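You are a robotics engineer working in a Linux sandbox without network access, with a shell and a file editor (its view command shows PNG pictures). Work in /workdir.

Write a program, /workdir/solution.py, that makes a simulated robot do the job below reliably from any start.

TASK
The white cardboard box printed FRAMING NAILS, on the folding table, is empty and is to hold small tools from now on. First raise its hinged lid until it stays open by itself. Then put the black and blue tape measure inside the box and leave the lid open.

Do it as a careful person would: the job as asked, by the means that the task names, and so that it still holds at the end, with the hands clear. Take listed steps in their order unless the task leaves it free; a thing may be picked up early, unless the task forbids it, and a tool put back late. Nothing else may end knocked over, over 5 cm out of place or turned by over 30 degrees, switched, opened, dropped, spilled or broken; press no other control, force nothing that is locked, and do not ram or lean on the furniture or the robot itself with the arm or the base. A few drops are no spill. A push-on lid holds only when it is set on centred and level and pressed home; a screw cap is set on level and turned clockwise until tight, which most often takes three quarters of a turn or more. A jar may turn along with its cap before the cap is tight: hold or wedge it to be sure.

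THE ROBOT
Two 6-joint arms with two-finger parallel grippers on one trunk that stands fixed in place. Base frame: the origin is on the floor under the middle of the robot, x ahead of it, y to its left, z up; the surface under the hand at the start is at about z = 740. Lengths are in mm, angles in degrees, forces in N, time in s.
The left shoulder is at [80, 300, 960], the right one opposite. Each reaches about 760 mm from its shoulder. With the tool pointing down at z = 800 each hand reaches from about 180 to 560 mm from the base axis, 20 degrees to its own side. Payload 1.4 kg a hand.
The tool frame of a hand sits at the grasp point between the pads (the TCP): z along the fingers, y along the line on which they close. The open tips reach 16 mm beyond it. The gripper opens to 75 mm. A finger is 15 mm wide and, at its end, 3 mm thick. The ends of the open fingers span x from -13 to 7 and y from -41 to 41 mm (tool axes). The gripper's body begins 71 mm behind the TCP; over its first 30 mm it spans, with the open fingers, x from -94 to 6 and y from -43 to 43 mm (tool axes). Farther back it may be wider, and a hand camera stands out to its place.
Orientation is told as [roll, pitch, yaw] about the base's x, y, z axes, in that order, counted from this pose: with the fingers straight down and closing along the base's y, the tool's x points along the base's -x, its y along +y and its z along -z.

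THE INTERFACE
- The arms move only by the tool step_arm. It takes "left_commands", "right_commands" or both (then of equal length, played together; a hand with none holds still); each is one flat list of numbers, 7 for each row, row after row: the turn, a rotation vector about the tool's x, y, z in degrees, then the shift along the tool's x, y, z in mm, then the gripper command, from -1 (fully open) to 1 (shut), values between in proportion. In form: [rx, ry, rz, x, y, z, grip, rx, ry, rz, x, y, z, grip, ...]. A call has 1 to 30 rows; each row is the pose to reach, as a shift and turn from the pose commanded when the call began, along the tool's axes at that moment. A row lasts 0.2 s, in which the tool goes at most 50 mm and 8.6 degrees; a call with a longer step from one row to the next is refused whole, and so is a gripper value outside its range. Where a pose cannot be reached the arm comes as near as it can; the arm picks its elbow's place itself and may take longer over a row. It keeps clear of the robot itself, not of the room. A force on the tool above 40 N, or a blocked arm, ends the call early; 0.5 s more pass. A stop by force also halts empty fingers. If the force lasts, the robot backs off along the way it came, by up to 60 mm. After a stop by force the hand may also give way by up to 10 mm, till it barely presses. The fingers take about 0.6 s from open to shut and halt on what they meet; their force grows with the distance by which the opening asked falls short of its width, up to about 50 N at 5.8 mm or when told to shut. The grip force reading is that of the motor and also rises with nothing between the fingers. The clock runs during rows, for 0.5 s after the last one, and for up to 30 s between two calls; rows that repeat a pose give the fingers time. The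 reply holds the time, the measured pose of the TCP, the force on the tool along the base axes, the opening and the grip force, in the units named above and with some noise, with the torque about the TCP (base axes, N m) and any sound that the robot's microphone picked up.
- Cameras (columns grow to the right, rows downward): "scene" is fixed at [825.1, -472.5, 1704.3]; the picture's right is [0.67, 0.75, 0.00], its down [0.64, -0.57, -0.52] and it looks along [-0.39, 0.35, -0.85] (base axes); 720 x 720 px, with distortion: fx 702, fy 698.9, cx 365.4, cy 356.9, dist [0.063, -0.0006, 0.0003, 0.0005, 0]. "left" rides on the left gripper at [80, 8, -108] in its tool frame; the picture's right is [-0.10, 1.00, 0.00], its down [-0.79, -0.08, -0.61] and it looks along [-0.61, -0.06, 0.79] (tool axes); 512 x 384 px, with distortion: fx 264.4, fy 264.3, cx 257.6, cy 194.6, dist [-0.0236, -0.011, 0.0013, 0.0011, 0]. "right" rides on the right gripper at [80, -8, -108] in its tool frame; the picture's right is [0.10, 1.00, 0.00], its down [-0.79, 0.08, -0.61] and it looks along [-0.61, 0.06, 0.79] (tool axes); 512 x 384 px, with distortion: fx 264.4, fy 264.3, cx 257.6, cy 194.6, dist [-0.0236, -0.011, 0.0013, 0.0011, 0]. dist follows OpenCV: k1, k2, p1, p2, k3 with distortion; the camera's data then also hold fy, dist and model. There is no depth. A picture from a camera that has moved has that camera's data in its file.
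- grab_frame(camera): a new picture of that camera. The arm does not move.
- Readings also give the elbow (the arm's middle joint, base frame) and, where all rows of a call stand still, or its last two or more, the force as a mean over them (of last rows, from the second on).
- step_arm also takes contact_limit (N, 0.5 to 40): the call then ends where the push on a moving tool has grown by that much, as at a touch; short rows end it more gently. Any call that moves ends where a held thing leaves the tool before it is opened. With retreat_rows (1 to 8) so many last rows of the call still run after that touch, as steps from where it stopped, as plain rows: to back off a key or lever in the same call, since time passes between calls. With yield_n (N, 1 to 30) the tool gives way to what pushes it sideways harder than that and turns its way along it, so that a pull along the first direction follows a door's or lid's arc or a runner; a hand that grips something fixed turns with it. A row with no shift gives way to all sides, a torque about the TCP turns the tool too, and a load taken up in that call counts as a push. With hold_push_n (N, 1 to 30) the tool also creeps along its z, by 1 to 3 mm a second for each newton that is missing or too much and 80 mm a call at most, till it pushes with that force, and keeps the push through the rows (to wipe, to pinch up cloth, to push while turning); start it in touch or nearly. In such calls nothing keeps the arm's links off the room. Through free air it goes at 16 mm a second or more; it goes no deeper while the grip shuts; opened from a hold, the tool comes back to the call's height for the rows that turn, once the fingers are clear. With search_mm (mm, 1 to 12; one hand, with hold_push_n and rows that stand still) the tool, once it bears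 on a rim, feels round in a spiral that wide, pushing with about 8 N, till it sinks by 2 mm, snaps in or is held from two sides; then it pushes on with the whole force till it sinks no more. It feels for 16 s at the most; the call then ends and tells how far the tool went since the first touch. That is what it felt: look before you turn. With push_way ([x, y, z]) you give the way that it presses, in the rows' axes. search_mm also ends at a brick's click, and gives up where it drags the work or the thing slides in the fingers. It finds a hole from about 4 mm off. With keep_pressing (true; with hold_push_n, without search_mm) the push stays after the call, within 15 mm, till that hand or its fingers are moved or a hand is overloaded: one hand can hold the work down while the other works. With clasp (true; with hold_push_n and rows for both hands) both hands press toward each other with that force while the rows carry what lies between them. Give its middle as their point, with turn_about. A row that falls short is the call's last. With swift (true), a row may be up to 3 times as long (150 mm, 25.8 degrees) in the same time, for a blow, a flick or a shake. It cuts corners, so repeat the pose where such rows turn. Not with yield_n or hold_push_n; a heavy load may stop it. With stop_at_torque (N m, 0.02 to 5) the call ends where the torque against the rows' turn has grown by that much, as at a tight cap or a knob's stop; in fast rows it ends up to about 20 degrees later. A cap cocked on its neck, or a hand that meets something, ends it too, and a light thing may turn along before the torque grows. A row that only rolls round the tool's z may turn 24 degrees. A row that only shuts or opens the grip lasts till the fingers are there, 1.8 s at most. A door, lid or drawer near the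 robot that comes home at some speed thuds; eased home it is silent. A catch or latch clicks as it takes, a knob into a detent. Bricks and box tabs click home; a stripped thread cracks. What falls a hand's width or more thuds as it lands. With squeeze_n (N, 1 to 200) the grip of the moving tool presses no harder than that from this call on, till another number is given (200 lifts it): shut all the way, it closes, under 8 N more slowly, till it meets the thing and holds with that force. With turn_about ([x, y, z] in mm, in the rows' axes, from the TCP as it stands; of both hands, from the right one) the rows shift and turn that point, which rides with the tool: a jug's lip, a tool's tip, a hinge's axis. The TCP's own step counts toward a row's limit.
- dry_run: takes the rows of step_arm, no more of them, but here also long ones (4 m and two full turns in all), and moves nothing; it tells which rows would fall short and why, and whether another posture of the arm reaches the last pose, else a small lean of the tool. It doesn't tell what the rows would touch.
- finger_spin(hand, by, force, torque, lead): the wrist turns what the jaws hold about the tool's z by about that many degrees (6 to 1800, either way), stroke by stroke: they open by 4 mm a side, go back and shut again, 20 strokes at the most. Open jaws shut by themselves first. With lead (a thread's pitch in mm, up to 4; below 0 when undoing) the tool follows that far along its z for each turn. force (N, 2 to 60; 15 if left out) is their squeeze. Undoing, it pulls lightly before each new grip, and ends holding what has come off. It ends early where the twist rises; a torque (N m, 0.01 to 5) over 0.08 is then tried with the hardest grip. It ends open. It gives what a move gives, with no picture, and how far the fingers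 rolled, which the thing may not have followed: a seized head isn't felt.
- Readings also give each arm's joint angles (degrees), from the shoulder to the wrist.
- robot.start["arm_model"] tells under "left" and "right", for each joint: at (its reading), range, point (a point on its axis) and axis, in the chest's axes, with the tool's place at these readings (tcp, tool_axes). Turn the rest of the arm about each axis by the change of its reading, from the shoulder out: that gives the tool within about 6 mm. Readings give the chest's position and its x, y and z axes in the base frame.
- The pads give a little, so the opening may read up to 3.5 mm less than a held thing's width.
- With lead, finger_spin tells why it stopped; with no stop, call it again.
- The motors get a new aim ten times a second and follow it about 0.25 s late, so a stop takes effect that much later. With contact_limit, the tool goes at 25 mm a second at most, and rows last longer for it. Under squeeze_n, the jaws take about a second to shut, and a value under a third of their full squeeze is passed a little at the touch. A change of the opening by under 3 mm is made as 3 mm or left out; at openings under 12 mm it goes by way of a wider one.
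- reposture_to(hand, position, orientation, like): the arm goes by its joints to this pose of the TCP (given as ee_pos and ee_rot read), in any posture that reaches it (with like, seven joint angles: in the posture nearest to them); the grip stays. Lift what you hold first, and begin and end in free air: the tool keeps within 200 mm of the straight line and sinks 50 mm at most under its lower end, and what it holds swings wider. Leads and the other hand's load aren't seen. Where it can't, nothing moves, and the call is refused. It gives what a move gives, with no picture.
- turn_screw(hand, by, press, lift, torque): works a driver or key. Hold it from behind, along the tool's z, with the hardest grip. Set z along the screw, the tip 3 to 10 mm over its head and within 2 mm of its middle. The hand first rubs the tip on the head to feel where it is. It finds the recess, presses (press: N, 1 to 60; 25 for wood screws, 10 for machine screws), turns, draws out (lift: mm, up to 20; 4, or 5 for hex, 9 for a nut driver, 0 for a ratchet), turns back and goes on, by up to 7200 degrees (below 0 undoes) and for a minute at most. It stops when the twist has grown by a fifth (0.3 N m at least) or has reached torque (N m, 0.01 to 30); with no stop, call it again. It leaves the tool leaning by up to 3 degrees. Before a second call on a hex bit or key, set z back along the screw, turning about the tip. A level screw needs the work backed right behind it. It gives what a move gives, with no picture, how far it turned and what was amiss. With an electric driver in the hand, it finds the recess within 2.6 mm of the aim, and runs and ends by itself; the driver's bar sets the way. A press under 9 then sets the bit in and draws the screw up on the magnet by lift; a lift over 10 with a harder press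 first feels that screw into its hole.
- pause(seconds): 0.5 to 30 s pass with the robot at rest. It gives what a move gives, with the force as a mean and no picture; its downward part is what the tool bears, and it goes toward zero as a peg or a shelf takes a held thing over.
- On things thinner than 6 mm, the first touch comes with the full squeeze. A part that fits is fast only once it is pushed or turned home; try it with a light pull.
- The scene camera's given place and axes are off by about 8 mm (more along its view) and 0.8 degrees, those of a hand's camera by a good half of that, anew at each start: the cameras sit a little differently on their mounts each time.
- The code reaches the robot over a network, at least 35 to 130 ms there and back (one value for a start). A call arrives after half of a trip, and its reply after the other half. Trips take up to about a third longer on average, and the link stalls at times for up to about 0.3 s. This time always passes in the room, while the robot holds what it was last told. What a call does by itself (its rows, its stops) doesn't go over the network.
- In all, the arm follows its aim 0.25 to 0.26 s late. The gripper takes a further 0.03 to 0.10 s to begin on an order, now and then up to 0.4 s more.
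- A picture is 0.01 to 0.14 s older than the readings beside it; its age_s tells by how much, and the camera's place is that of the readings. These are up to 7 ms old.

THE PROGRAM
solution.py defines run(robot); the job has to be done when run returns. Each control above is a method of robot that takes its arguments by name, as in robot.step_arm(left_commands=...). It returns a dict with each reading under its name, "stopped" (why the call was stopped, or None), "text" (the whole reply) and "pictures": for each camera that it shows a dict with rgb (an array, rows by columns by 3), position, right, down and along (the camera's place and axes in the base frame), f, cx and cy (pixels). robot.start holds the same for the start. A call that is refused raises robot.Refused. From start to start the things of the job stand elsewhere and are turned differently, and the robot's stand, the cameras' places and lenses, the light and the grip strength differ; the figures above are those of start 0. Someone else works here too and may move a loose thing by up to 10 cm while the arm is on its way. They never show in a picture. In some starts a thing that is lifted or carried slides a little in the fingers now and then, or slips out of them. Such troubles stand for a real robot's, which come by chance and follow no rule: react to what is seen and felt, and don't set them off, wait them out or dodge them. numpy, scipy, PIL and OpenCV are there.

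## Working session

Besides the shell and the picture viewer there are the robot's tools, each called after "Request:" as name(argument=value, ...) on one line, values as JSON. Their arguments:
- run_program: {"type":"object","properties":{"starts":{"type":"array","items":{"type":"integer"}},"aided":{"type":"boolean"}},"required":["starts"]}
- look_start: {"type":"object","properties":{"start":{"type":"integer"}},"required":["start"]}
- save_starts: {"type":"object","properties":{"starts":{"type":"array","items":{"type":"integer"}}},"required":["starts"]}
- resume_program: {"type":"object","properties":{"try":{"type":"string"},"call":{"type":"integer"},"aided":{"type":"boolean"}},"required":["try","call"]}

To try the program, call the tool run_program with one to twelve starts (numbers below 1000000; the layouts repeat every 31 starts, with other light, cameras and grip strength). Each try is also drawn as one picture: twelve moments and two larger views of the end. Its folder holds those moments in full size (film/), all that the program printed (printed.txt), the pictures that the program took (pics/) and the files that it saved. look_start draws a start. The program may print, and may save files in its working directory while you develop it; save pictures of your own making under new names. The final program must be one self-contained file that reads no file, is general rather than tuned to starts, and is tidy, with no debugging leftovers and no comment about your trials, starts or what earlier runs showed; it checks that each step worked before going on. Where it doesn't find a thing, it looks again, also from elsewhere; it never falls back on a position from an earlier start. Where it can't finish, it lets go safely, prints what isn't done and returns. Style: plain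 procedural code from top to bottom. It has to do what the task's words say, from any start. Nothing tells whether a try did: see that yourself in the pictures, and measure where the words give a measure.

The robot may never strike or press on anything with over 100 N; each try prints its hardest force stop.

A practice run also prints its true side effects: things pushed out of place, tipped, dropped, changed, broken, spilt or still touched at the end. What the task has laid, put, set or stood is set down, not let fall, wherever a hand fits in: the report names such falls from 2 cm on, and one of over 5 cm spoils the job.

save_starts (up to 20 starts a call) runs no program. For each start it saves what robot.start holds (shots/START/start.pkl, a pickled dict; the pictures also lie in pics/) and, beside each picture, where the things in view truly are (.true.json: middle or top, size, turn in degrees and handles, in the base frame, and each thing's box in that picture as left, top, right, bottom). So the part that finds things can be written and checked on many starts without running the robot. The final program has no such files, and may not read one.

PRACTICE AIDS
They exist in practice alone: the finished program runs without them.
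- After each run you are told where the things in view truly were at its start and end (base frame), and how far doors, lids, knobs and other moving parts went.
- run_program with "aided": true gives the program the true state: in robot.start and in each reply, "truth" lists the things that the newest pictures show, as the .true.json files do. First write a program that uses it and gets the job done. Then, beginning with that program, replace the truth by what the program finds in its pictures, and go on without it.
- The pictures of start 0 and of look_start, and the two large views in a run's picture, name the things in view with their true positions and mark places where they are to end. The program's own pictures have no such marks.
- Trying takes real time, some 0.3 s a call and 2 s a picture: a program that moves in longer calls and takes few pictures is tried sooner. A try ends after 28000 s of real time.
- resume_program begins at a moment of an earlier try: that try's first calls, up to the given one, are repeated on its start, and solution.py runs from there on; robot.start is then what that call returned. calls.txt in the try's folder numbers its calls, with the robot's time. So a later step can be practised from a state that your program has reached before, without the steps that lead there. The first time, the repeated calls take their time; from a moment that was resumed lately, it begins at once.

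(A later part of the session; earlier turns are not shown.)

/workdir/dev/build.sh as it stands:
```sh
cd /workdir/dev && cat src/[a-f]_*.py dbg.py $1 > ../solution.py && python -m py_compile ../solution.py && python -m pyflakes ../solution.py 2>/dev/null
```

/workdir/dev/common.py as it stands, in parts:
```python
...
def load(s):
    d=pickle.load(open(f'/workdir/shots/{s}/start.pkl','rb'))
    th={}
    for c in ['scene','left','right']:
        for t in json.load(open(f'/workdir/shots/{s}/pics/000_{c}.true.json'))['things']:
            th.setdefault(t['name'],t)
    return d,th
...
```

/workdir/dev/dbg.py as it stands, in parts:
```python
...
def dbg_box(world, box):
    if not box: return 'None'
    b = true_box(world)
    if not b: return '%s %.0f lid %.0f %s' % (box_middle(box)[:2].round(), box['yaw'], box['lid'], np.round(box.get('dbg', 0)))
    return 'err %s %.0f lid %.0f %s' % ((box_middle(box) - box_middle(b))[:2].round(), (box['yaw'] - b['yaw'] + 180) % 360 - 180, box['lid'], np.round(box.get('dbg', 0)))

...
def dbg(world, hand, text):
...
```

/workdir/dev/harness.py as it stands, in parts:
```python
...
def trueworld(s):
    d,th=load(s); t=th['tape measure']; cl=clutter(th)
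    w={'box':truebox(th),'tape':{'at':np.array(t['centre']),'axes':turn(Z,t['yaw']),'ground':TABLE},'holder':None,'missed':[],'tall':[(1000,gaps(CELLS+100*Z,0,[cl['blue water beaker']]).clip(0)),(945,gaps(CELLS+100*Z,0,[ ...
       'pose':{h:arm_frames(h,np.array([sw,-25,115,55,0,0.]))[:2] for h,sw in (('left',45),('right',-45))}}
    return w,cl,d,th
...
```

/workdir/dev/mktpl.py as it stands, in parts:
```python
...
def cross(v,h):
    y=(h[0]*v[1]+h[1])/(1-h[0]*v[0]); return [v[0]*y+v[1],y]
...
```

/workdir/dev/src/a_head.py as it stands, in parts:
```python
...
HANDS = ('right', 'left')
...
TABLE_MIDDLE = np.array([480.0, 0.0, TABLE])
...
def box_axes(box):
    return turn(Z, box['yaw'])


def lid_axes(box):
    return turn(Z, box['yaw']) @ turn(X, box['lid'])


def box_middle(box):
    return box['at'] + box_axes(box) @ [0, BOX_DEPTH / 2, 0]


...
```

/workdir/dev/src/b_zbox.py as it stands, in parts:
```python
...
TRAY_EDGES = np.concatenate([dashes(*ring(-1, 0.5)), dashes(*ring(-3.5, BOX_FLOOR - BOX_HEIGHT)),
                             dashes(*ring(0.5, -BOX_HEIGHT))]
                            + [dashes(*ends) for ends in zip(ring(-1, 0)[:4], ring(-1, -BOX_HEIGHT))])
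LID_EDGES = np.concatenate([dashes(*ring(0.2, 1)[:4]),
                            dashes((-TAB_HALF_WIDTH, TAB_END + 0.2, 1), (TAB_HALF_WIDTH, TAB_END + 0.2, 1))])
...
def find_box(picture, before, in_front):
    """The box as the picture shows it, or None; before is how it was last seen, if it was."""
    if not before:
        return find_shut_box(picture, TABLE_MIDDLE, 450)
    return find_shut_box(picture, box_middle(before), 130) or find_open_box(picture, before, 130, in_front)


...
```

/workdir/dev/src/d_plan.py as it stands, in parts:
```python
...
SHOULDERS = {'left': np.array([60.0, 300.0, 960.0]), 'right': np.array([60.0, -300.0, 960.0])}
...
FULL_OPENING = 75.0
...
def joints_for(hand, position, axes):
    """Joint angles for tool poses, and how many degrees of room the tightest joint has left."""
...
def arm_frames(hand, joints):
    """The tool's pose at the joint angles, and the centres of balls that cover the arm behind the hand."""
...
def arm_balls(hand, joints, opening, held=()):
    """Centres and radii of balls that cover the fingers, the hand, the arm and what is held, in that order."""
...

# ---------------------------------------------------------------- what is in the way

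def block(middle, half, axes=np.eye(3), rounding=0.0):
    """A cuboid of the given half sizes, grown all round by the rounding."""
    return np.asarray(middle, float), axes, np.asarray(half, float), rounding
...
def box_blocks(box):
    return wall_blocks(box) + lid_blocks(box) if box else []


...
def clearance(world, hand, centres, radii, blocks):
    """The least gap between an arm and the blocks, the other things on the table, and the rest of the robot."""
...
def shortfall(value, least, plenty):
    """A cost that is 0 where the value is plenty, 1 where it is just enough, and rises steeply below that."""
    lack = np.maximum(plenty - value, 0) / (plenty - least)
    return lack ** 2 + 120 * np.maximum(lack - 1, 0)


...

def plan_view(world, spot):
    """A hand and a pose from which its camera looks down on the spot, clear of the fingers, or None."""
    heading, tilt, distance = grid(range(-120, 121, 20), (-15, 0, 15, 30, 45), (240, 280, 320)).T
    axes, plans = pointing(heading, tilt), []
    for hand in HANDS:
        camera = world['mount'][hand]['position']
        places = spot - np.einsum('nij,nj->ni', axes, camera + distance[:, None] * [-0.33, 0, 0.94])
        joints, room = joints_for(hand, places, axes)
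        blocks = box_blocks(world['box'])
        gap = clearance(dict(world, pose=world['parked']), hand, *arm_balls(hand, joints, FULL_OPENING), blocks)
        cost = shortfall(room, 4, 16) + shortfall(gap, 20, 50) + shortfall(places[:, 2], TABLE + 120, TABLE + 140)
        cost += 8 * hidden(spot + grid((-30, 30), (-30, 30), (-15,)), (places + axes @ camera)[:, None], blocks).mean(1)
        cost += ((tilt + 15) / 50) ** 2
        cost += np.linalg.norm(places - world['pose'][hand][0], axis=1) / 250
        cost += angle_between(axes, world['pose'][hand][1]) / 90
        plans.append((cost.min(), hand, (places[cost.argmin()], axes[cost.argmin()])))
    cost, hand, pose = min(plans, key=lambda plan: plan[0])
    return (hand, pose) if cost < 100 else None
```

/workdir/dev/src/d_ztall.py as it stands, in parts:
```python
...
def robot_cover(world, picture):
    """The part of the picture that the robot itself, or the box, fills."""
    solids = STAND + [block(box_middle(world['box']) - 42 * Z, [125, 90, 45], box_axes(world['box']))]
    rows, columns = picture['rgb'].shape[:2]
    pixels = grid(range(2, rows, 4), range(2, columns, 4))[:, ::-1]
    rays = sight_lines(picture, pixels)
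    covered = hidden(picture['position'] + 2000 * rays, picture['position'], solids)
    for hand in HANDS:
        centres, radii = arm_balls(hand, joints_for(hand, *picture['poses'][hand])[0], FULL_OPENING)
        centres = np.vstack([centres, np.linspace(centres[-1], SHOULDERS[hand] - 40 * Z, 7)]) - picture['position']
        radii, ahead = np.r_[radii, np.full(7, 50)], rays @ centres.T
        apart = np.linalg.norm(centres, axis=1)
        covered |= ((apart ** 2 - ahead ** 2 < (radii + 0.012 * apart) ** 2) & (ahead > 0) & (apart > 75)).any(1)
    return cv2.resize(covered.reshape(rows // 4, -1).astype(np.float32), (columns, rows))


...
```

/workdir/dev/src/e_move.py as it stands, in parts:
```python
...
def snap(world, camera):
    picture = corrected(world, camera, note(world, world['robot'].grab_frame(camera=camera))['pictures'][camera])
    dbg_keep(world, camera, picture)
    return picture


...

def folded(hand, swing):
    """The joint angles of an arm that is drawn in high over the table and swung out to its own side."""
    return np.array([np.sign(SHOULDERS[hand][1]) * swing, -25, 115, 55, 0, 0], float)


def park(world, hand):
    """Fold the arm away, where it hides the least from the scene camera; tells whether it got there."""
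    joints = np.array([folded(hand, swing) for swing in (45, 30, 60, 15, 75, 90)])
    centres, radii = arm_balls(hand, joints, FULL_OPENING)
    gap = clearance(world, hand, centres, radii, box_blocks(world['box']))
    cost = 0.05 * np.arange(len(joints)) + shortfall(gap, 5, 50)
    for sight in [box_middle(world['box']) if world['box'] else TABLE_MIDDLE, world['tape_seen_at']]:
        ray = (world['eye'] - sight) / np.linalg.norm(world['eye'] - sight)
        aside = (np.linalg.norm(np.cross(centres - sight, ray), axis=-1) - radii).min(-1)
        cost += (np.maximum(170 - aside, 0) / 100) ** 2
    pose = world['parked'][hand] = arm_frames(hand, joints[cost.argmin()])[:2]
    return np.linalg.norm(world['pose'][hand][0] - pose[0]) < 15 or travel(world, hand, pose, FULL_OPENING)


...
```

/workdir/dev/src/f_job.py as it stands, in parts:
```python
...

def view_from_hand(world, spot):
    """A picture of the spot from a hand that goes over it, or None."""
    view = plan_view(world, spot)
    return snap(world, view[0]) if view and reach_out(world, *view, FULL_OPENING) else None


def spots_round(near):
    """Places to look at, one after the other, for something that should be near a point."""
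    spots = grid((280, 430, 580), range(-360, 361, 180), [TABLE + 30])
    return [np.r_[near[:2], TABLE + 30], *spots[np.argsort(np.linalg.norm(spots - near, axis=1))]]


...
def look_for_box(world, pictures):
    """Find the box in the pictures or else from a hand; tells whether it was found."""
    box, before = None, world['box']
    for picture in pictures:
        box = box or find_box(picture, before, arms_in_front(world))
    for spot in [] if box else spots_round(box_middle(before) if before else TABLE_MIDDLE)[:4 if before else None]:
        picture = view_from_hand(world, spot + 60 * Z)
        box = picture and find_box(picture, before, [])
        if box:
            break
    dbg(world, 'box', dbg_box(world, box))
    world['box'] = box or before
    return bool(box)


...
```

View /workdir/dev/z.png

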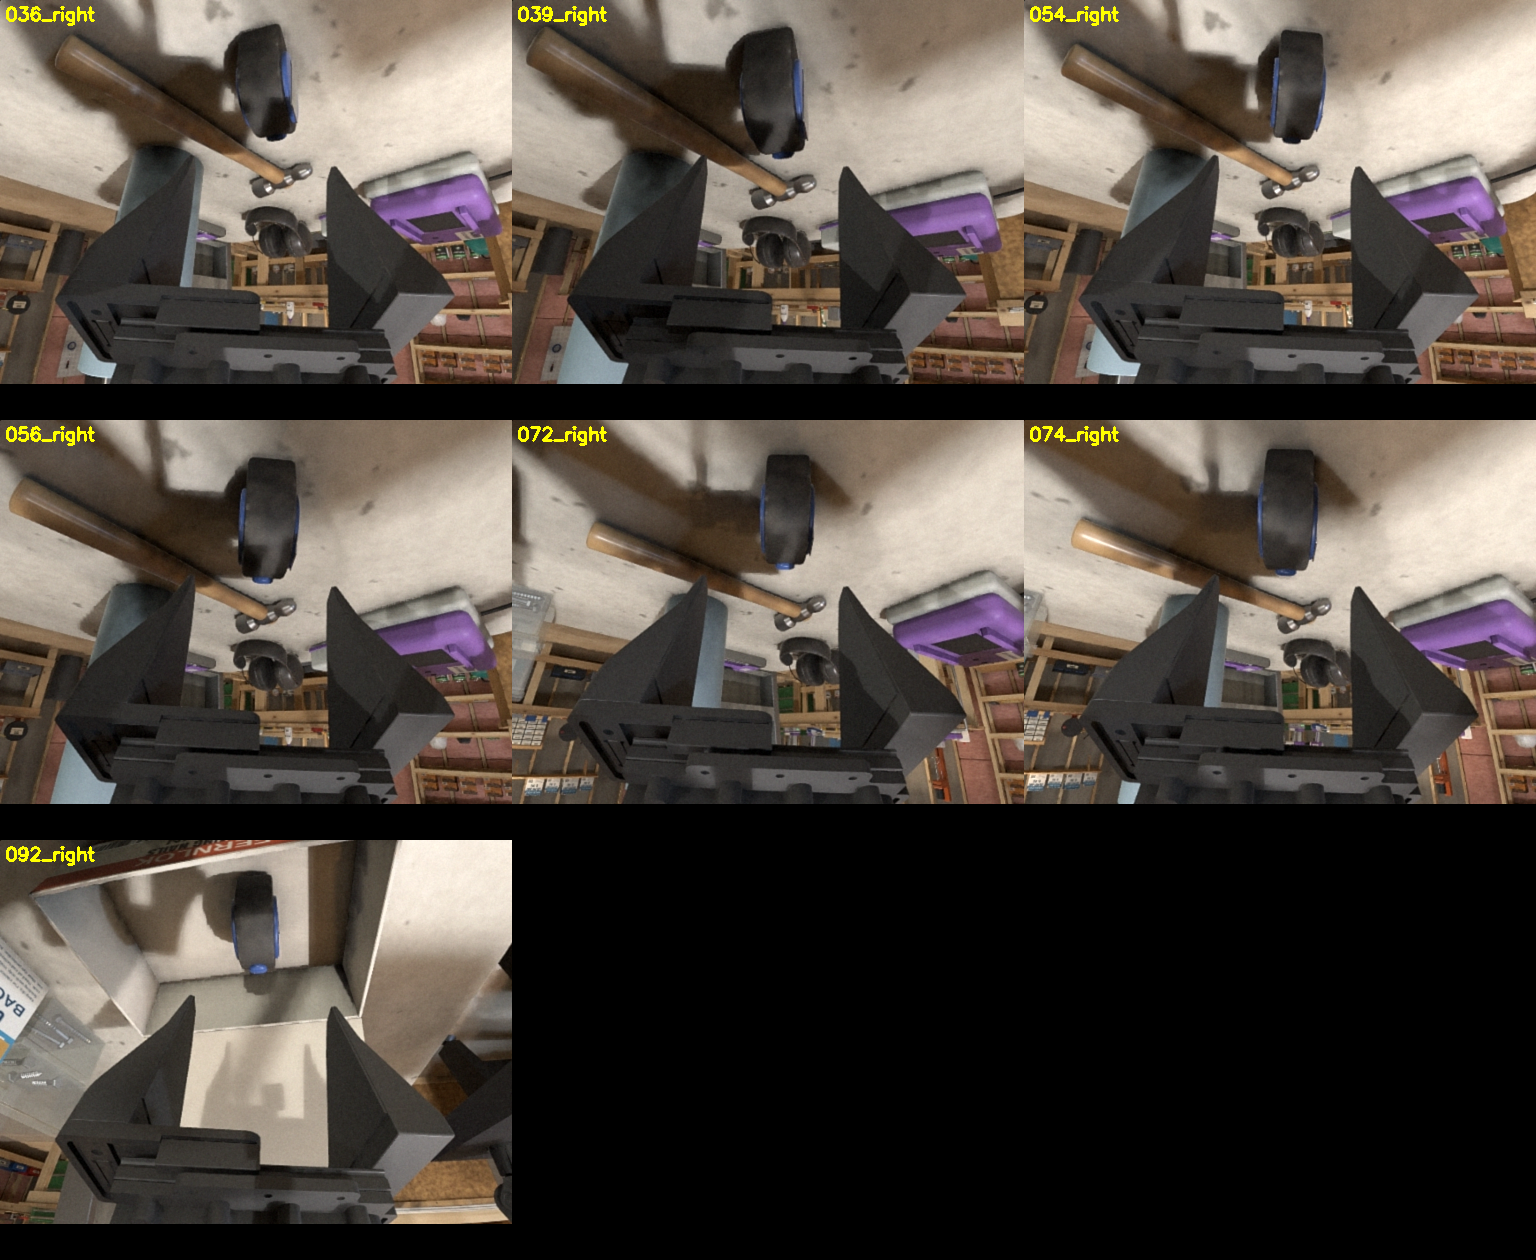

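```bash
cd /workdir/dev; python - <<'E'
def sub(p,old,new):
    p='src/'+p
    s=open(p).read(); assert s.count(old)==1,(p,old); open(p,'w').write(s.replace(old,new))
sub('d_plan.py',"""

# ---------------------------------------------------------------- what is in the way
""",'''

def whole_arm(hand, joints):
    """Centres and radii of balls that cover all of the arm, from the open fingers to the shoulder."""
    centres, radii = arm_balls(hand, joints, FULL_OPENING)
    upper = np.linspace(centres[..., -1, :], SHOULDERS[hand] - 40 * Z, 7, axis=-2)
    return np.concatenate([centres, upper], -2), np.r_[radii, np.full(7, 50)]


# ---------------------------------------------------------------- what is in the way
''')
sub('d_ztall.py',"""        centres, radii = arm_balls(hand, joints_for(hand, *picture['poses'][hand])[0], FULL_OPENING)
        centres = np.vstack([centres, np.linspace(centres[-1], SHOULDERS[hand] - 40 * Z, 7)]) - picture['position']
        radii, ahead = np.r_[radii, np.full(7, 50)], rays @ centres.T
        apart = np.linalg.norm(centres, axis=1)
""","""        centres, radii = whole_arm(hand, joints_for(hand, *picture['poses'][hand])[0])
        centres = centres - picture['position']
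        ahead, apart = rays @ centres.T, np.linalg.norm(centres, axis=1)
""")
sub('e_move.py','''def folded(hand, swing):
    """The joint angles of an arm that is drawn in high over the table and swung out to its own side."""
    return np.array([np.sign(SHOULDERS[hand][1]) * swing, -25, 115, 55, 0, 0], float)
''','''def folded(hand, swing, posture=(-25, 115, 55)):
    """The joint angles of an arm that is drawn in high over the table and swung out to its own side."""
    return np.array([np.sign(SHOULDERS[hand][1]) * swing, *posture, 0, 0], float)
''')
sub('e_move.py',"""    joints = np.array([folded(hand, swing) for swing in (45, 30, 60, 15, 75, 90)])
    centres, radii = arm_balls(hand, joints, FULL_OPENING)
    gap = clearance(world, hand, centres, radii, box_blocks(world['box']))
    cost = 0.05 * np.arange(len(joints)) + shortfall(gap, 5, 50)
    for sight in [box_middle(world['box']) if world['box'] else TABLE_MIDDLE, world['tape_seen_at']]:
        ray = (world['eye'] - sight) / np.linalg.norm(world['eye'] - sight)
        aside = (np.linalg.norm(np.cross(centres - sight, ray), axis=-1) - radii).min(-1)
        cost += (np.maximum(170 - aside, 0) / 100) ** 2
""","""    joints = np.array([folded(hand, swing) for swing in (45, 30, 60, 15, 75, 90)]
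                      + [folded(hand, swing, (lean, 75 - lean, 75)) for lean in (10, 30) for swing in (45, 30, 60, 15)])
    gap = clearance(world, hand, *arm_balls(hand, joints, FULL_OPENING), box_blocks(world['box']))
    cost = 0.06 * np.arange(len(joints)) + shortfall(gap, 5, 50)
    centres, radii = whole_arm(hand, joints)
    for sight, size in ((box_middle(world['box']) if world['box'] else TABLE_MIDDLE, 190), (world['tape_seen_at'], 110)):
        ray, to_arm = sight - world['eye'], centres - world['eye']
        aside = np.linalg.norm(np.cross(to_arm, ray), axis=-1) - radii * np.linalg.norm(ray)
        cost += (np.maximum(size - (aside / np.linalg.norm(to_arm, axis=-1)).min(-1), 0) / 100) ** 2
""")
sub('d_plan.py',"""def plan_view(world, spot):""","""def plan_view(world, spot, far):""")
sub('d_plan.py',"(-15, 0, 15, 30, 45), (240, 280, 320)).T","(-15, 0, 15, 30, 45), (far - 40, far, far + 40)).T")
sub('d_plan.py','''"""A hand and a pose from which its camera looks down on the spot, clear of the fingers, or None."""''','''"""A hand and a pose from which its camera looks down on the spot from about that far, or None."""''')
sub('f_job.py',"def view_from_hand(world, spot):","def view_from_hand(world, spot, far=280):")
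sub('f_job.py',"plan_view(world, spot)","plan_view(world, spot, far)")
sub('f_job.py',"view_from_hand(world, spot + 60 * Z)","view_from_hand(world, spot + 80 * Z, 440)")
E
cat > t21.py <<'E'
from harness import *
import json,re
for lean,b,wr in ((-25,115,55),(10,65,75),(30,45,75)):
    j=np.array([0,lean,b,wr,0,0.]); c,r=whole_arm('left',j); print(lean,arm_frames('left',j)[0].round(),'low',(c[:-12,2]-r[:-12]).min().round(),'out',(c[:,0]+r).max().round()-60,joints_for('left',*arm_frames('left',j)[:2])[1].round())
P={}
for f in glob.glob('../shots/*/pics/000_scene.json')+glob.glob('../runs/*/pics/000_scene.json'):
    P[int(re.findall(r'(?:shots/|start)(\d+)',f)[0])]=np.array(json.load(open(f))['position'])
def travel(*a): return True
out=[]
W={}
for s,eye in sorted(P.items()):
    if s%31 not in W: W[s%31]=trueworld(s%31)[0]
    w=dict(W[s%31]); w['parked']=dict(w['pose']); w['eye']=eye; w['tape_seen_at']=w['tape']['at']; w['box']=dict(w['box'],lid=119)
    pts=np.vstack([w['box']['at']+TRAY_EDGES[:,0]@box_axes(w['box']).T,w['box']['at']+LID_EDGES[:,0]@lid_axes(w['box']).T]); hid=np.zeros(len(pts),bool); th=False; ch=[]
    for h in HANDS:
        park(w,h); j=joints_for(h,*w['parked'][h])[0]; ch.append('%d/%d'%(round(abs(j[0])),round(j[1])))
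        c,r=whole_arm(h,j)
        def H(p):
            u=(p-eye)/np.linalg.norm(p-eye,axis=-1,keepdims=True); return (np.linalg.norm(np.cross((c-eye)[None],u[:,None]),axis=-1)<r).any(1)
        hid|=H(pts); th|=H(w['tape']['at'][None])[0]
    if hid.mean()>0 or th or any('-25' not in c for c in ch): out.append('%d %s hid %.2f tape %d'%(s,ch,hid.mean(),th))
print('\n'.join(out))
E
python t21.py
```

```text
-25 [ 316.  300. 1038.] low 1024.0 out 304.0 33.0
10 [ 430.  300. 1112.] low 1097.0 out 426.0 13.0
30 [ 516.  300. 1080.] low 1066.0 out 512.0 10.0Traceback (most recent call last):
  File "/workdir/dev/t21.py", line 16, in <module>
    park(w,h); j=joints_for(h,*w['parked'][h])[0]; ch.append('%d/%d'%(round(abs(j[0])),round(j[1])))
    ~~~~^^^^^
  File "<string>", line 1082, in park
  File "<string>", line 1053, in travel
KeyError: 'opening'
```

```bash
cd /workdir/dev; sed -i 's/^def travel(\*a): return True/import harness; harness.travel=lambda *a: True/' t21.py; python t21.py
```

```text
-25 [ 316.  300. 1038.] low 1024.0 out 304.0 33.0
10 [ 430.  300. 1112.] low 1097.0 out 426.0 13.0
30 [ 516.  300. 1080.] low 1066.0 out 512.0 10.0
204 ['60/30', '45/-25'] hid 0.14 tape 0
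```

```bash
cd /workdir/dev; cat > x_views.py <<'E'

_dbg_end = dbg_end
def dbg_end(world, undone):
    for spot in spots_round(box_middle(world['box']))[:4]:
        picture = view_from_hand(world, spot + 80 * Z, 440)
        dbg(world, 'view', dbg_box(world, picture and find_box(picture, world['box'], [])))
    _dbg_end(world, undone)
E
sh build.sh x_views.py; echo built
```

```text
built
```

Request:
run_program(starts=[204,206,209,47,46,5,52,54], aided=true)

```text
start 204: the program ran to its end; ended at 118 s after 60 calls; force stops 0; side effects: none; picture: runs/019_start204/film.png
truly, at the start (base frame, mm): framing nail box lid middle [383.0, -89.0, 826.0], turned to -0.0 degrees (shut 0.0, open 125.0); tape measure middle [372.0, 211.0, 773.0], turned -160.0 degrees; hammer middle [565.0, 270.0, 756.0], turned 94.0 degrees; framing nail box middle [382.0, -90.0, 782.0], turned 114.0 degrees; blue water beaker middle [675.0, 290.0, 870.0], turned 90.0 degrees; black tool case lid middle [618.0, -505.0, 933.0], turned to -0.0 degrees (shut 0.0, open 115.0); black tool case middle [615.0, -505.0, 832.0], turned 87.0 degrees; battery charger middle [375.0, 620.0, 779.0], turned 98.0 degrees; battery pack middle [539.0, 653.0, 766.0], turned 110.0 degrees; level rest block middle [750.0, -505.0, 784.0], turned 91.0 degrees
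truly, at the end (base frame, mm): framing nail box lid middle [267.0, -142.0, 896.0], turned to 118.8 degrees (shut 0.0, open 125.0); tape measure middle [365.0, -81.0, 776.0], turned 103.0 degrees; framing nail box inside top [377.0, -94.0, 743.0], turned 114.0 degrees; lag screw case lid middle [588.0, -785.0, 1012.0], turned to -0.0 degrees (shut 0.0, open 115.0); framing nail box middle [377.0, -94.0, 782.0], turned 114.0 degrees; lag screw case middle [585.0, -785.0, 963.0], turned 86.0 degrees; parts organiser lid middle [598.0, -820.0, 916.0], turned to -0.0 degrees (shut 0.0, open 115.0); black tool case lid middle [618.0, -505.0, 933.0], turned to -0.0 degrees (shut 0.0, open 115.0); parts organiser middle [595.0, -820.0, 825.0], turned 93.0 degrees
truly, parts that move: framing nail box lid turns from 0 (shut) to 125 (open) degrees: -0 at the start, -0 to 118.8 on the way, 118.8 at the end; black tool case lid turns from 0 (shut) to 115 (open) degrees: -0 at the start, -0 to -0 on the way, -0 at the end; lag screw case lid turns from 0 (shut) to 115 (open) degrees: -0 at the start, -0 to -0 on the way, -0 at the end; parts organiser lid turns from 0 (shut) to 115 (open) degrees: -0 at the start, -0 to -0 on the way, -0 at the end; long lag screw tub lid turns from 0 (shut) to 115 (open) degrees: -0 at the start, -0 to -0 on the way, -0 at the end
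The lid is open and the tape measure is in the box.

start 206: the program ran to its end; ended at 111 s after 54 calls; force stops 0; side effects: none; picture: runs/019_start206/film.png
truly, at the start (base frame, mm): framing nail box lid middle [537.0, -201.0, 826.0], turned to -0.0 degrees (shut 0.0, open 125.0); tape measure middle [455.0, 136.0, 773.0], turned 70.0 degrees; framing nail box middle [537.0, -199.0, 782.0], turned 0.0 degrees; hammer middle [565.0, 170.0, 756.0], turned 94.0 degrees; battery charger middle [375.0, 520.0, 779.0], turned 98.0 degrees; blue water beaker middle [675.0, 190.0, 870.0], turned 90.0 degrees; battery pack middle [539.0, 553.0, 766.0], turned 110.0 degrees; black tool case lid middle [618.0, -605.0, 933.0], turned to -0.0 degrees (shut 0.0, open 115.0); black tool case middle [615.0, -605.0, 832.0], turned 87.0 degrees; ear defenders middle [690.0, 500.0, 781.0], turned 170.0 degrees
truly, at the end (base frame, mm): framing nail box lid middle [538.0, -76.0, 896.0], turned to 118.4 degrees (shut 0.0, open 125.0); tape measure middle [512.0, -193.0, 776.0], turned 89.0 degrees; battery charger middle [375.0, 520.0, 779.0], turned 98.0 degrees; battery pack middle [539.0, 553.0, 766.0], turned 110.0 degrees; black tool case lid middle [618.0, -605.0, 933.0], turned to -0.0 degrees (shut 0.0, open 115.0); framing nail box middle [538.0, -196.0, 782.0], turned 0.0 degrees
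truly, parts that move: framing nail box lid turns from 0 (shut) to 125 (open) degrees: -0 at the start, -0 to 118.4 on the way, 118.4 at the end; black tool case lid turns from 0 (shut) to 115 (open) degrees: -0 at the start, -0 to -0 on the way, -0 at the end; short lag screw tub lid turns from 0 (shut) to 115 (open) degrees: -0 at the start, -0 to -0 on the way, -0 at the end; long lag screw tub lid turns from 0 (shut) to 115 (open) degrees: -0 at the start, -0 to -0 on the way, -0 at the end
The lid is open and the tape measure is in the box.

start 209: the program ran to its end; ended at 157 s after 72 calls; force stops 0; side effects: none; picture: runs/019_start209/film.png
truly, at the start (base frame, mm): framing nail box lid middle [585.0, -124.0, 826.0], turned to -0.0 degrees (shut 0.0, open 125.0); tape measure middle [436.0, 313.0, 773.0], turned -82.0 degrees; hammer middle [565.0, 270.0, 756.0], turned 94.0 degrees; blue water beaker middle [675.0, 290.0, 870.0], turned 90.0 degrees; framing nail box middle [584.0, -125.0, 782.0], turned 142.0 degrees; black tool case lid middle [618.0, -505.0, 933.0], turned to -0.0 degrees (shut 0.0, open 115.0); black tool case middle [615.0, -505.0, 832.0], turned 87.0 degrees; battery charger middle [375.0, 620.0, 779.0], turned 98.0 degrees; battery pack middle [539.0, 653.0, 766.0], turned 110.0 degrees; spirit level middle [750.0, -500.0, 854.0], turned 91.0 degrees; level rest block middle [750.0, -505.0, 784.0], turned 91.0 degrees
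truly, at the end (base frame, mm): framing nail box lid middle [509.0, -225.0, 895.0], turned to 119.7 degrees (shut 0.0, open 125.0); tape measure middle [555.0, -115.0, 776.0], turned 161.0 degrees; framing nail box inside top [585.0, -130.0, 743.0], turned 141.0 degrees; battery charger middle [375.0, 620.0, 779.0], turned 98.0 degrees; battery pack middle [539.0, 653.0, 766.0], turned 110.0 degrees; framing nail box middle [585.0, -130.0, 782.0], turned 141.0 degrees
truly, parts that move: framing nail box lid turns from 0 (shut) to 125 (open) degrees: -0 at the start, -0 to 119.7 on the way, 119.7 at the end; black tool case lid turns from 0 (shut) to 115 (open) degrees: -0 at the start, -0 to -0 on the way, -0 at the end; short lag screw tub lid turns from 0 (shut) to 115 (open) degrees: -0 at the start, -0 to -0 on the way, -0 at the end; long lag screw tub lid turns from 0 (shut) to 115 (open) degrees: -0 at the start, -0 to -0 on the way, -0 at the end
The lid is open and the tape measure is in the box.

start 47: the program ran to its end; ended at 109 s after 55 calls; force stops 0; side effects: none; picture: runs/019_start47/film.png
truly, at the start (base frame, mm): framing nail box lid middle [484.0, 139.0, 826.0], turned to -0.0 degrees (shut 0.0, open 125.0); tape measure middle [224.0, 311.0, 773.0], turned 93.0 degrees; framing nail box middle [484.0, 138.0, 782.0], turned -165.0 degrees; blue water beaker middle [343.0, 612.0, 870.0], turned 135.0 degrees; two-inch lag screw middle [621.0, 571.0, 831.0], turned 49.0 degrees; three-inch lag screw middle [620.0, 548.0, 750.0], turned 141.0 degrees; hammer middle [279.0, 520.0, 756.0], turned 139.0 degrees; short lag screw tub middle [651.0, 573.0, 856.0], turned 132.0 degrees; two-inch lag screw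 middle [649.0, 565.0, 831.0], turned -136.0 degrees; short lag screw tub lid middle [654.0, 576.0, 897.0], turned to -0.0 degrees (shut 0.0, open 115.0); long lag screw tub lid middle [653.0, 576.0, 816.0], turned to -0.0 degrees (shut 0.0, open 115.0); three-inch lag screw middle [648.0, 560.0, 750.0], turned -37.0 degrees; long lag screw tub middle [651.0, 573.0, 775.0], turned 139.0 degrees; three-inch lag screw middle [661.0, 591.0, 750.0], turned -20.0 degrees; contractor bag box middle [774.0, 484.0, 800.0], turned 135.0 degrees
truly, at the end (base frame, mm): framing nail box lid middle [517.0, 19.0, 895.0], turned to 119.9 degrees (shut 0.0, open 125.0); tape measure middle [467.0, 122.0, 776.0], turned -76.0 degrees; framing nail box inside top [485.0, 137.0, 743.0], turned -165.0 degrees; blue water beaker middle [343.0, 612.0, 870.0], turned 135.0 degrees; hammer middle [279.0, 520.0, 756.0], turned 139.0 degrees; two-inch lag screw middle [621.0, 571.0, 831.0], turned 49.0 degrees
truly, parts that move: framing nail box lid turns from 0 (shut) to 125 (open) degrees: -0 at the start, -0 to 119.9 on the way, 119.9 at the end; short lag screw tub lid turns from 0 (shut) to 115 (open) degrees: -0 at the start, -0 to -0 on the way, -0 at the end; long lag screw tub lid turns from 0 (shut) to 115 (open) degrees: -0 at the start, -0 to -0 on the way, -0 at the end; black tool case lid turns from 0 (shut) to 115 (open) degrees: -0 at the start, -0 to -0 on the way, -0 at the end
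The lid is open and the tape measure is in the box.

start 46: the program ran to its end; ended at 134 s after 57 calls; force stops 0; side effects: none; picture: runs/019_start46/film.png
truly, at the start (base frame, mm): framing nail box lid middle [383.0, -260.0, 826.0], turned to -0.0 degrees (shut 0.0, open 125.0); tape measure middle [397.0, -94.0, 773.0], turned -79.0 degrees; framing nail box middle [383.0, -262.0, 782.0], turned -162.0 degrees; battery charger middle [375.0, 470.0, 779.0], turned 98.0 degrees; hammer middle [565.0, 120.0, 756.0], turned 94.0 degrees; battery pack middle [539.0, 503.0, 766.0], turned 110.0 degrees; blue water beaker middle [675.0, 140.0, 870.0], turned 90.0 degrees; ear defenders middle [690.0, 450.0, 781.0], turned 170.0 degrees; black tool case middle [615.0, -655.0, 832.0], turned 87.0 degrees
truly, at the end (base frame, mm): framing nail box lid middle [422.0, -379.0, 896.0], turned to 118.5 degrees (shut 0.0, open 125.0); tape measure middle [360.0, -275.0, 776.0], turned 102.0 degrees
truly, parts that move: framing nail box lid turns from 0 (shut) to 125 (open) degrees: -0 at the start, -0 to 118.5 on the way, 118.5 at the end; black tool case lid turns from 0 (shut) to 115 (open) degrees: -0 at the start, -0 to -0 on the way, -0 at the end
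The lid is open and the tape measure is in the box.

start 5: the program ran to its end; ended at 126 s after 57 calls; force stops 0; side effects: none; picture: runs/019_start5/film.png
truly, at the start (base frame, mm): framing nail box lid middle [373.0, -247.0, 826.0], turned to -0.0 degrees (shut 0.0, open 125.0); tape measure middle [448.0, 91.0, 773.0], turned -37.0 degrees; framing nail box middle [374.0, -246.0, 782.0], turned -24.0 degrees; battery charger middle [375.0, 470.0, 779.0], turned 98.0 degrees; hammer middle [565.0, 120.0, 756.0], turned 94.0 degrees; battery pack middle [539.0, 503.0, 766.0], turned 110.0 degrees; blue water beaker middle [675.0, 140.0, 870.0], turned 90.0 degrees; ear defenders middle [690.0, 450.0, 781.0], turned 170.0 degrees; black tool case lid middle [618.0, -655.0, 933.0], turned to -0.0 degrees (shut 0.0, open 115.0); black tool case middle [615.0, -655.0, 832.0], turned 87.0 degrees
truly, at the end (base frame, mm): framing nail box lid middle [423.0, -137.0, 897.0], turned to 117.0 degrees (shut 0.0, open 125.0); tape measure middle [359.0, -226.0, 776.0], turned 58.0 degrees; framing nail box inside top [375.0, -245.0, 743.0], turned -24.0 degrees; framing nail box middle [375.0, -245.0, 782.0], turned -24.0 degrees
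truly, parts that move: framing nail box lid turns from 0 (shut) to 125 (open) degrees: -0 at the start, -0 to 117 on the way, 117 at the end; black tool case lid turns from 0 (shut) to 115 (open) degrees: -0 at the start, -0 to -0 on the way, -0 at the end; short lag screw tub lid turns from 0 (shut) to 115 (open) degrees: -0 at the start, -0 to -0 on the way, -0 at the end
The lid is open and the tape measure is in the box.

start 52: the program ran to its end; ended at 115 s after 55 calls; force stops 0; side effects: none; picture: runs/019_start52/film.png
truly, at the start (base frame, mm): framing nail box lid middle [466.0, -124.0, 826.0], turned to -0.0 degrees (shut 0.0, open 125.0); tape measure middle [659.0, 164.0, 773.0], turned 34.0 degrees; framing nail box middle [465.0, -126.0, 782.0], turned 156.0 degrees; black tool case lid middle [363.0, -582.0, 933.0], turned to -0.0 degrees (shut 0.0, open 115.0); black tool case middle [361.0, -580.0, 832.0], turned 42.0 degrees; spirit level middle [460.0, -672.0, 854.0], turned 46.0 degrees; level rest block middle [456.0, -675.0, 784.0], turned 46.0 degrees; battery pack middle [608.0, -669.0, 790.0], turned -45.0 degrees
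truly, at the end (base frame, mm): framing nail box lid middle [416.0, -240.0, 896.0], turned to 118.9 degrees (shut 0.0, open 125.0); tape measure middle [425.0, -108.0, 776.0], turned -29.0 degrees; framing nail box inside top [464.0, -129.0, 743.0], turned 156.0 degrees; framing nail box middle [464.0, -129.0, 782.0], turned 156.0 degrees; black tool case lid middle [363.0, -582.0, 933.0], turned to -0.0 degrees (shut 0.0, open 115.0)
truly, parts that move: framing nail box lid turns from 0 (shut) to 125 (open) degrees: -0 at the start, -0 to 118.9 on the way, 118.9 at the end; black tool case lid turns from 0 (shut) to 115 (open) degrees: -0 at the start, -0 to -0 on the way, -0 at the end; lag screw case lid turns from 0 (shut) to 115 (open) degrees: -0 at the start, -0 to -0 on the way, -0 at the end; cordless drill chuck turns from 0 (shut) to 360 (open) degrees: 0 at the start, 0 to 0 on the way, 0 at the end; parts organiser lid turns from 0 (shut) to 115 (open) degrees: -0 at the start, -0 to -0 on the way, -0 at the end
The lid is open and the tape measure is in the box.

start 54: the program ran to its end; ended at 174 s after 93 calls; force stops 0; side effects: none; picture: runs/019_start54/film.png
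truly, at the start (base frame, mm): framing nail box lid middle [585.0, -124.0, 826.0], turned to -0.0 degrees (shut 0.0, open 125.0); tape measure middle [436.0, 313.0, 773.0], turned -82.0 degrees; hammer middle [565.0, 270.0, 756.0], turned 94.0 degrees; blue water beaker middle [675.0, 290.0, 870.0], turned 90.0 degrees; framing nail box middle [584.0, -125.0, 782.0], turned 142.0 degrees; black tool case lid middle [618.0, -505.0, 933.0], turned to -0.0 degrees (shut 0.0, open 115.0); black tool case middle [615.0, -505.0, 832.0], turned 87.0 degrees; battery charger middle [375.0, 620.0, 779.0], turned 98.0 degrees; battery pack middle [539.0, 653.0, 766.0], turned 110.0 degrees; spirit level middle [750.0, -500.0, 854.0], turned 91.0 degrees; level rest block middle [750.0, -505.0, 784.0], turned 91.0 degrees
truly, at the end (base frame, mm): framing nail box lid middle [508.0, -225.0, 895.0], turned to 120.6 degrees (shut 0.0, open 125.0); tape measure middle [550.0, -114.0, 776.0], turned -20.0 degrees; framing nail box inside top [585.0, -129.0, 743.0], turned 141.0 degrees; battery charger middle [375.0, 620.0, 779.0], turned 98.0 degrees; battery pack middle [539.0, 653.0, 766.0], turned 110.0 degrees; framing nail box middle [585.0, -129.0, 782.0], turned 141.0 degrees; hammer middle [565.0, 270.0, 756.0], turned 94.0 degrees
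truly, parts that move: framing nail box lid turns from 0 (shut) to 125 (open) degrees: -0 at the start, -0 to 120.6 on the way, 120.6 at the end; black tool case lid turns from 0 (shut) to 115 (open) degrees: -0 at the start, -0 to -0 on the way, -0 at the end; short lag screw tub lid turns from 0 (shut) to 115 (open) degrees: -0 at the start, -0 to -0 on the way, -0 at the end; long lag screw tub lid turns from 0 (shut) to 115 (open) degrees: -0 at the start, -0 to -0 on the way, -0 at the end
The lid is open and the tape measure is in the box.
```

```bash
cd /workdir/runs; grep "REFUSED\|NO WAY\|MISSED\|STOP\|LOST" 019_*/log.txt | cut -c1-170; for s in 204 206 209 47 46 5 52 54; do echo "== $s"; grep " view \| box " 019_start$s/log.txt | cut -c1-70 | awk '{$1="";printf "%s;",$0}'; echo; done
```

```text
019_start54/log.txt:128.8 right STOP stopped in row 3 (right hand): the force on the tool changed by as much as was asked; the commanded pose now lies on the row's line, 
== 204
 box err [1. 3.] -0 lid 0 0 | lid -0 shift [0. 0. 0.] 0 | tape [3; box err [-5. -5.] -0 lid 120 [69. 27.] | lid 119 shift [ 2. -6.; box err [-5. -4.] -0 lid 120 [69. 28.]; view None; view None; view None; view None;
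== 206
 box err [-3. 16.] -0 lid 0 0 | lid -0 shift [0. 0. 0.] 0 | tape; box err [-0. 5.] 0 lid 118 [68. 36.] | lid 118 shift [-1. -3.; box err [-0. 5.] 0 lid 118 [72. 36.]; view err [ 2. 11.] 4 lid 4 [31. 25.]; view None; view err [ 6. 16.] 4 lid 1 [32. 24.]; view err [-4. 1.] 3 lid 121 [36. 17.];
== 209
 box err [11. 8.] -0 lid 0 0 | lid -0 shift [0. 0. 0.] 0 | tape; box err [ 1. -5.] 0 lid 118 [105. 28.] | lid 120 shift [ 4. -4.; box err [ 1. -5.] 0 lid 118 [105. 28.]; box err [ 1. -5.] 0 lid 118 [103. 28.]; view None; view None; view None; view None;
== 47
 box err [-2. -7.] -1 lid 0 0 | lid -0 shift [0. 0. 0.] 0 | tape; box err [-3. 1.] -1 lid 120 [79. 22.] | lid 120 shift [ 0. -2.; box err [-3. 1.] -1 lid 119 [83. 23.]; view None; view err [ -9. -13.] -0 lid -1 [59. 30.]; view err [ -3. -16.] 0 lid 46 [56. 10.]; view None;
== 46
 box err [ -0. -14.] -0 lid 0 0 | lid -0 shift [0. 0. 0.] 0 | tap; box err [-6. 2.] -1 lid 118 [82. 28.] | lid 118 shift [-1. -3.; box err [-6. 3.] -1 lid 118 [81. 28.]; view err [13. 10.] 2 lid 3 [36. 21.]; view None; view None; view err [ -8. -16.] 6 lid 0 [53. 23.];
== 5
 box err [-10. -0.] -0 lid 0 0 | lid -0 shift [0. 0. 0.] 0 | tap; box err [-2. 4.] -0 lid 114 [79. 37.] | lid 117 shift [-1. -1.; box err [-3. 5.] -0 lid 115 [80. 38.]; view None; view None; view None; view None;
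== 52
 box err [-9. -6.] 0 lid 0 0 | lid -0 shift [0. 0. 0.] 0 | tape [; box err [ -9. -11.] -0 lid 115 [87. 27.] | lid 119 shift [-1. -3; box err [ -9. -11.] -0 lid 116 [88. 27.]; view err [-3. 14.] 0 lid 121 [34. 18.]; view None; view None; view None;
== 54
 box err [-12. 2.] -0 lid 0 0 | lid -0 shift [0. 0. 0.] 0 | tap; box err [-0. -5.] -1 lid 118 [85. 35.] | lid 121 shift [ 3. -2.; box err [-0. -5.] -1 lid 118 [86. 34.]; box err [-1. -5.] -1 lid 118 [84. 34.]; view None; view None; view None; view None;
```

```bash
cd /workdir/runs; for s in 206 209; do echo "== $s (unaided run 018)"; awk '{printf "%s ", $0; if (NR%1==0) printf "| "}' 018_start$s/calls.txt | sed 's/step_arm/S/g; s/grab_frame/G/g; s/ s / /g' | cut -c1-1500; echo; done; head -5 018_start206/calls.txt; ls 018_start206/film
```

```text
== 206 (unaided run 018)
1 2.9 S | 2 2.9 G | 3 6.2 S | 4 6.3 G | 5 9.0 S | 6 9.1 G | 7 12.4 S | 8 12.5 G | 9 12.6 G | 10 21.3 S | 11 22.1 S | 12 22.1 G | 13 22.5 G | 14 24.4 S | 15 25.4 S | 16 26.2 S | 17 27.0 S | 18 27.0 G | 19 29.0 S | 20 29.8 S | 21 36.4 S | 22 37.1 S | 23 38.1 S | 24 43.2 S | 25 43.2 G | 26 53.6 S | 27 55.4 S | 28 56.1 S | 29 56.9 S | 30 57.0 G | 31 59.4 S | 32 59.4 G | 33 63.5 S | 34 65.2 S | 35 68.1 S | 36 70.2 S | 37 72.8 S | 38 79.7 S | 39 80.8 S | 40 80.8 G | 41 91.0 S | 42 91.8 S | 43 91.8 G | 44 93.8 S | 45 93.9 G | 46 98.3 S | 47 99.1 S | 48 100.8 S | 49 103.7 S | 50 105.7 S | 51 108.3 S | 52 115.2 S | 53 116.2 S | 54 116.3 G | 55 126.6 S | 56 127.4 S | 57 127.5 G | 58 129.5 S | 59 129.6 G | 60 133.6 S | 61 135.3 S | 62 138.2 S | 63 145.2 S | 64 147.7 S | 65 147.8 G | 66 153.6 S | 67 154.4 S | 68 155.2 S | 69 156.0 S | 70 156.7 S | 71 158.3 S | 72 160.9 S | 73 162.6 S | 74 162.7 G | 75 169.5 S | 76 170.3 S | 77 170.5 G | 

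== 209 (unaided run 018)
1 2.9 S | 2 3.0 G | 3 6.4 S | 4 6.5 G | 5 9.2 S | 6 9.4 G | 7 12.8 S | 8 12.9 G | 9 13.1 G | 10 24.5 S | 11 24.6 G | 12 24.9 G | 13 26.7 S | 14 27.8 S | 15 28.6 S | 16 28.7 G | 17 30.7 S | 18 31.5 S | 19 37.9 S | 20 38.9 S | 21 45.9 S | 22 46.9 S | 23 47.0 G | 24 56.0 S | 25 56.1 G | 26 58.4 S | 27 58.5 G | 28 62.0 S | 29 64.0 S | 30 66.6 S | 31 67.8 S | 32 73.6 S | 33 73.7 G | 34 82.7 S | 35 82.8 G | 36 85.2 S | 37 85.2 G | 38 88.9 S | 39 90.7 S | 40 93.2 S | 41 94.7 S | 42 97.0 S | 43 102.8 S | 44 102.9 G | 45 112.4 S | 46 112.5 G | 47 114.8 S | 48 114.9 G | 49 118.4 S | 50 120.2 S | 51 122.8 S | 52 124.8 S | 53 127.1 S | 54 133.4 S | 55 133.5 G | 56 142.9 S | 57 143.0 G | 58 145.4 S | 59 145.5 G | 60 149.0 S | 61 150.8 S | 62 153.3 S | 63 155.0 S | 64 157.3 S | 65 163.9 S | 66 164.0 G | 67 174.2 S | 68 175.6 S | 69 176.4 S | 70 176.6 G | 71 178.9 S | 72 179.0 G | 73 183.1 S | 74 184.0 S | 75 184.8 S | 76 185.6 S | 77 187.4 S | 78 189.9 S | 79 196.0 S | 80 196.8 S | 81 196.9 G | 82 203.2 S | 83 204.0 S | 84 204.8 S | 85 205.6 S | 86 206.4 S | 87 207.2 S | 88 208.8 S | 89 211.4 S | 90 213.2 S | 91 213.3 G | 92 220.1 S | 93 220.2 G | 

1 2.9 s step_arm
2 2.9 s grab_frame
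3 6.2 s step_arm
4 6.3 s grab_frame
5 9.0 s step_arm
00_0s.png
01_13s.png
02_22s.png
03_43s.png
04_54s.png
05_73s.png
06_81s.png
07_104s.png
08_116s.png
09_145s.png
10_156s.png
11_171s.png
```

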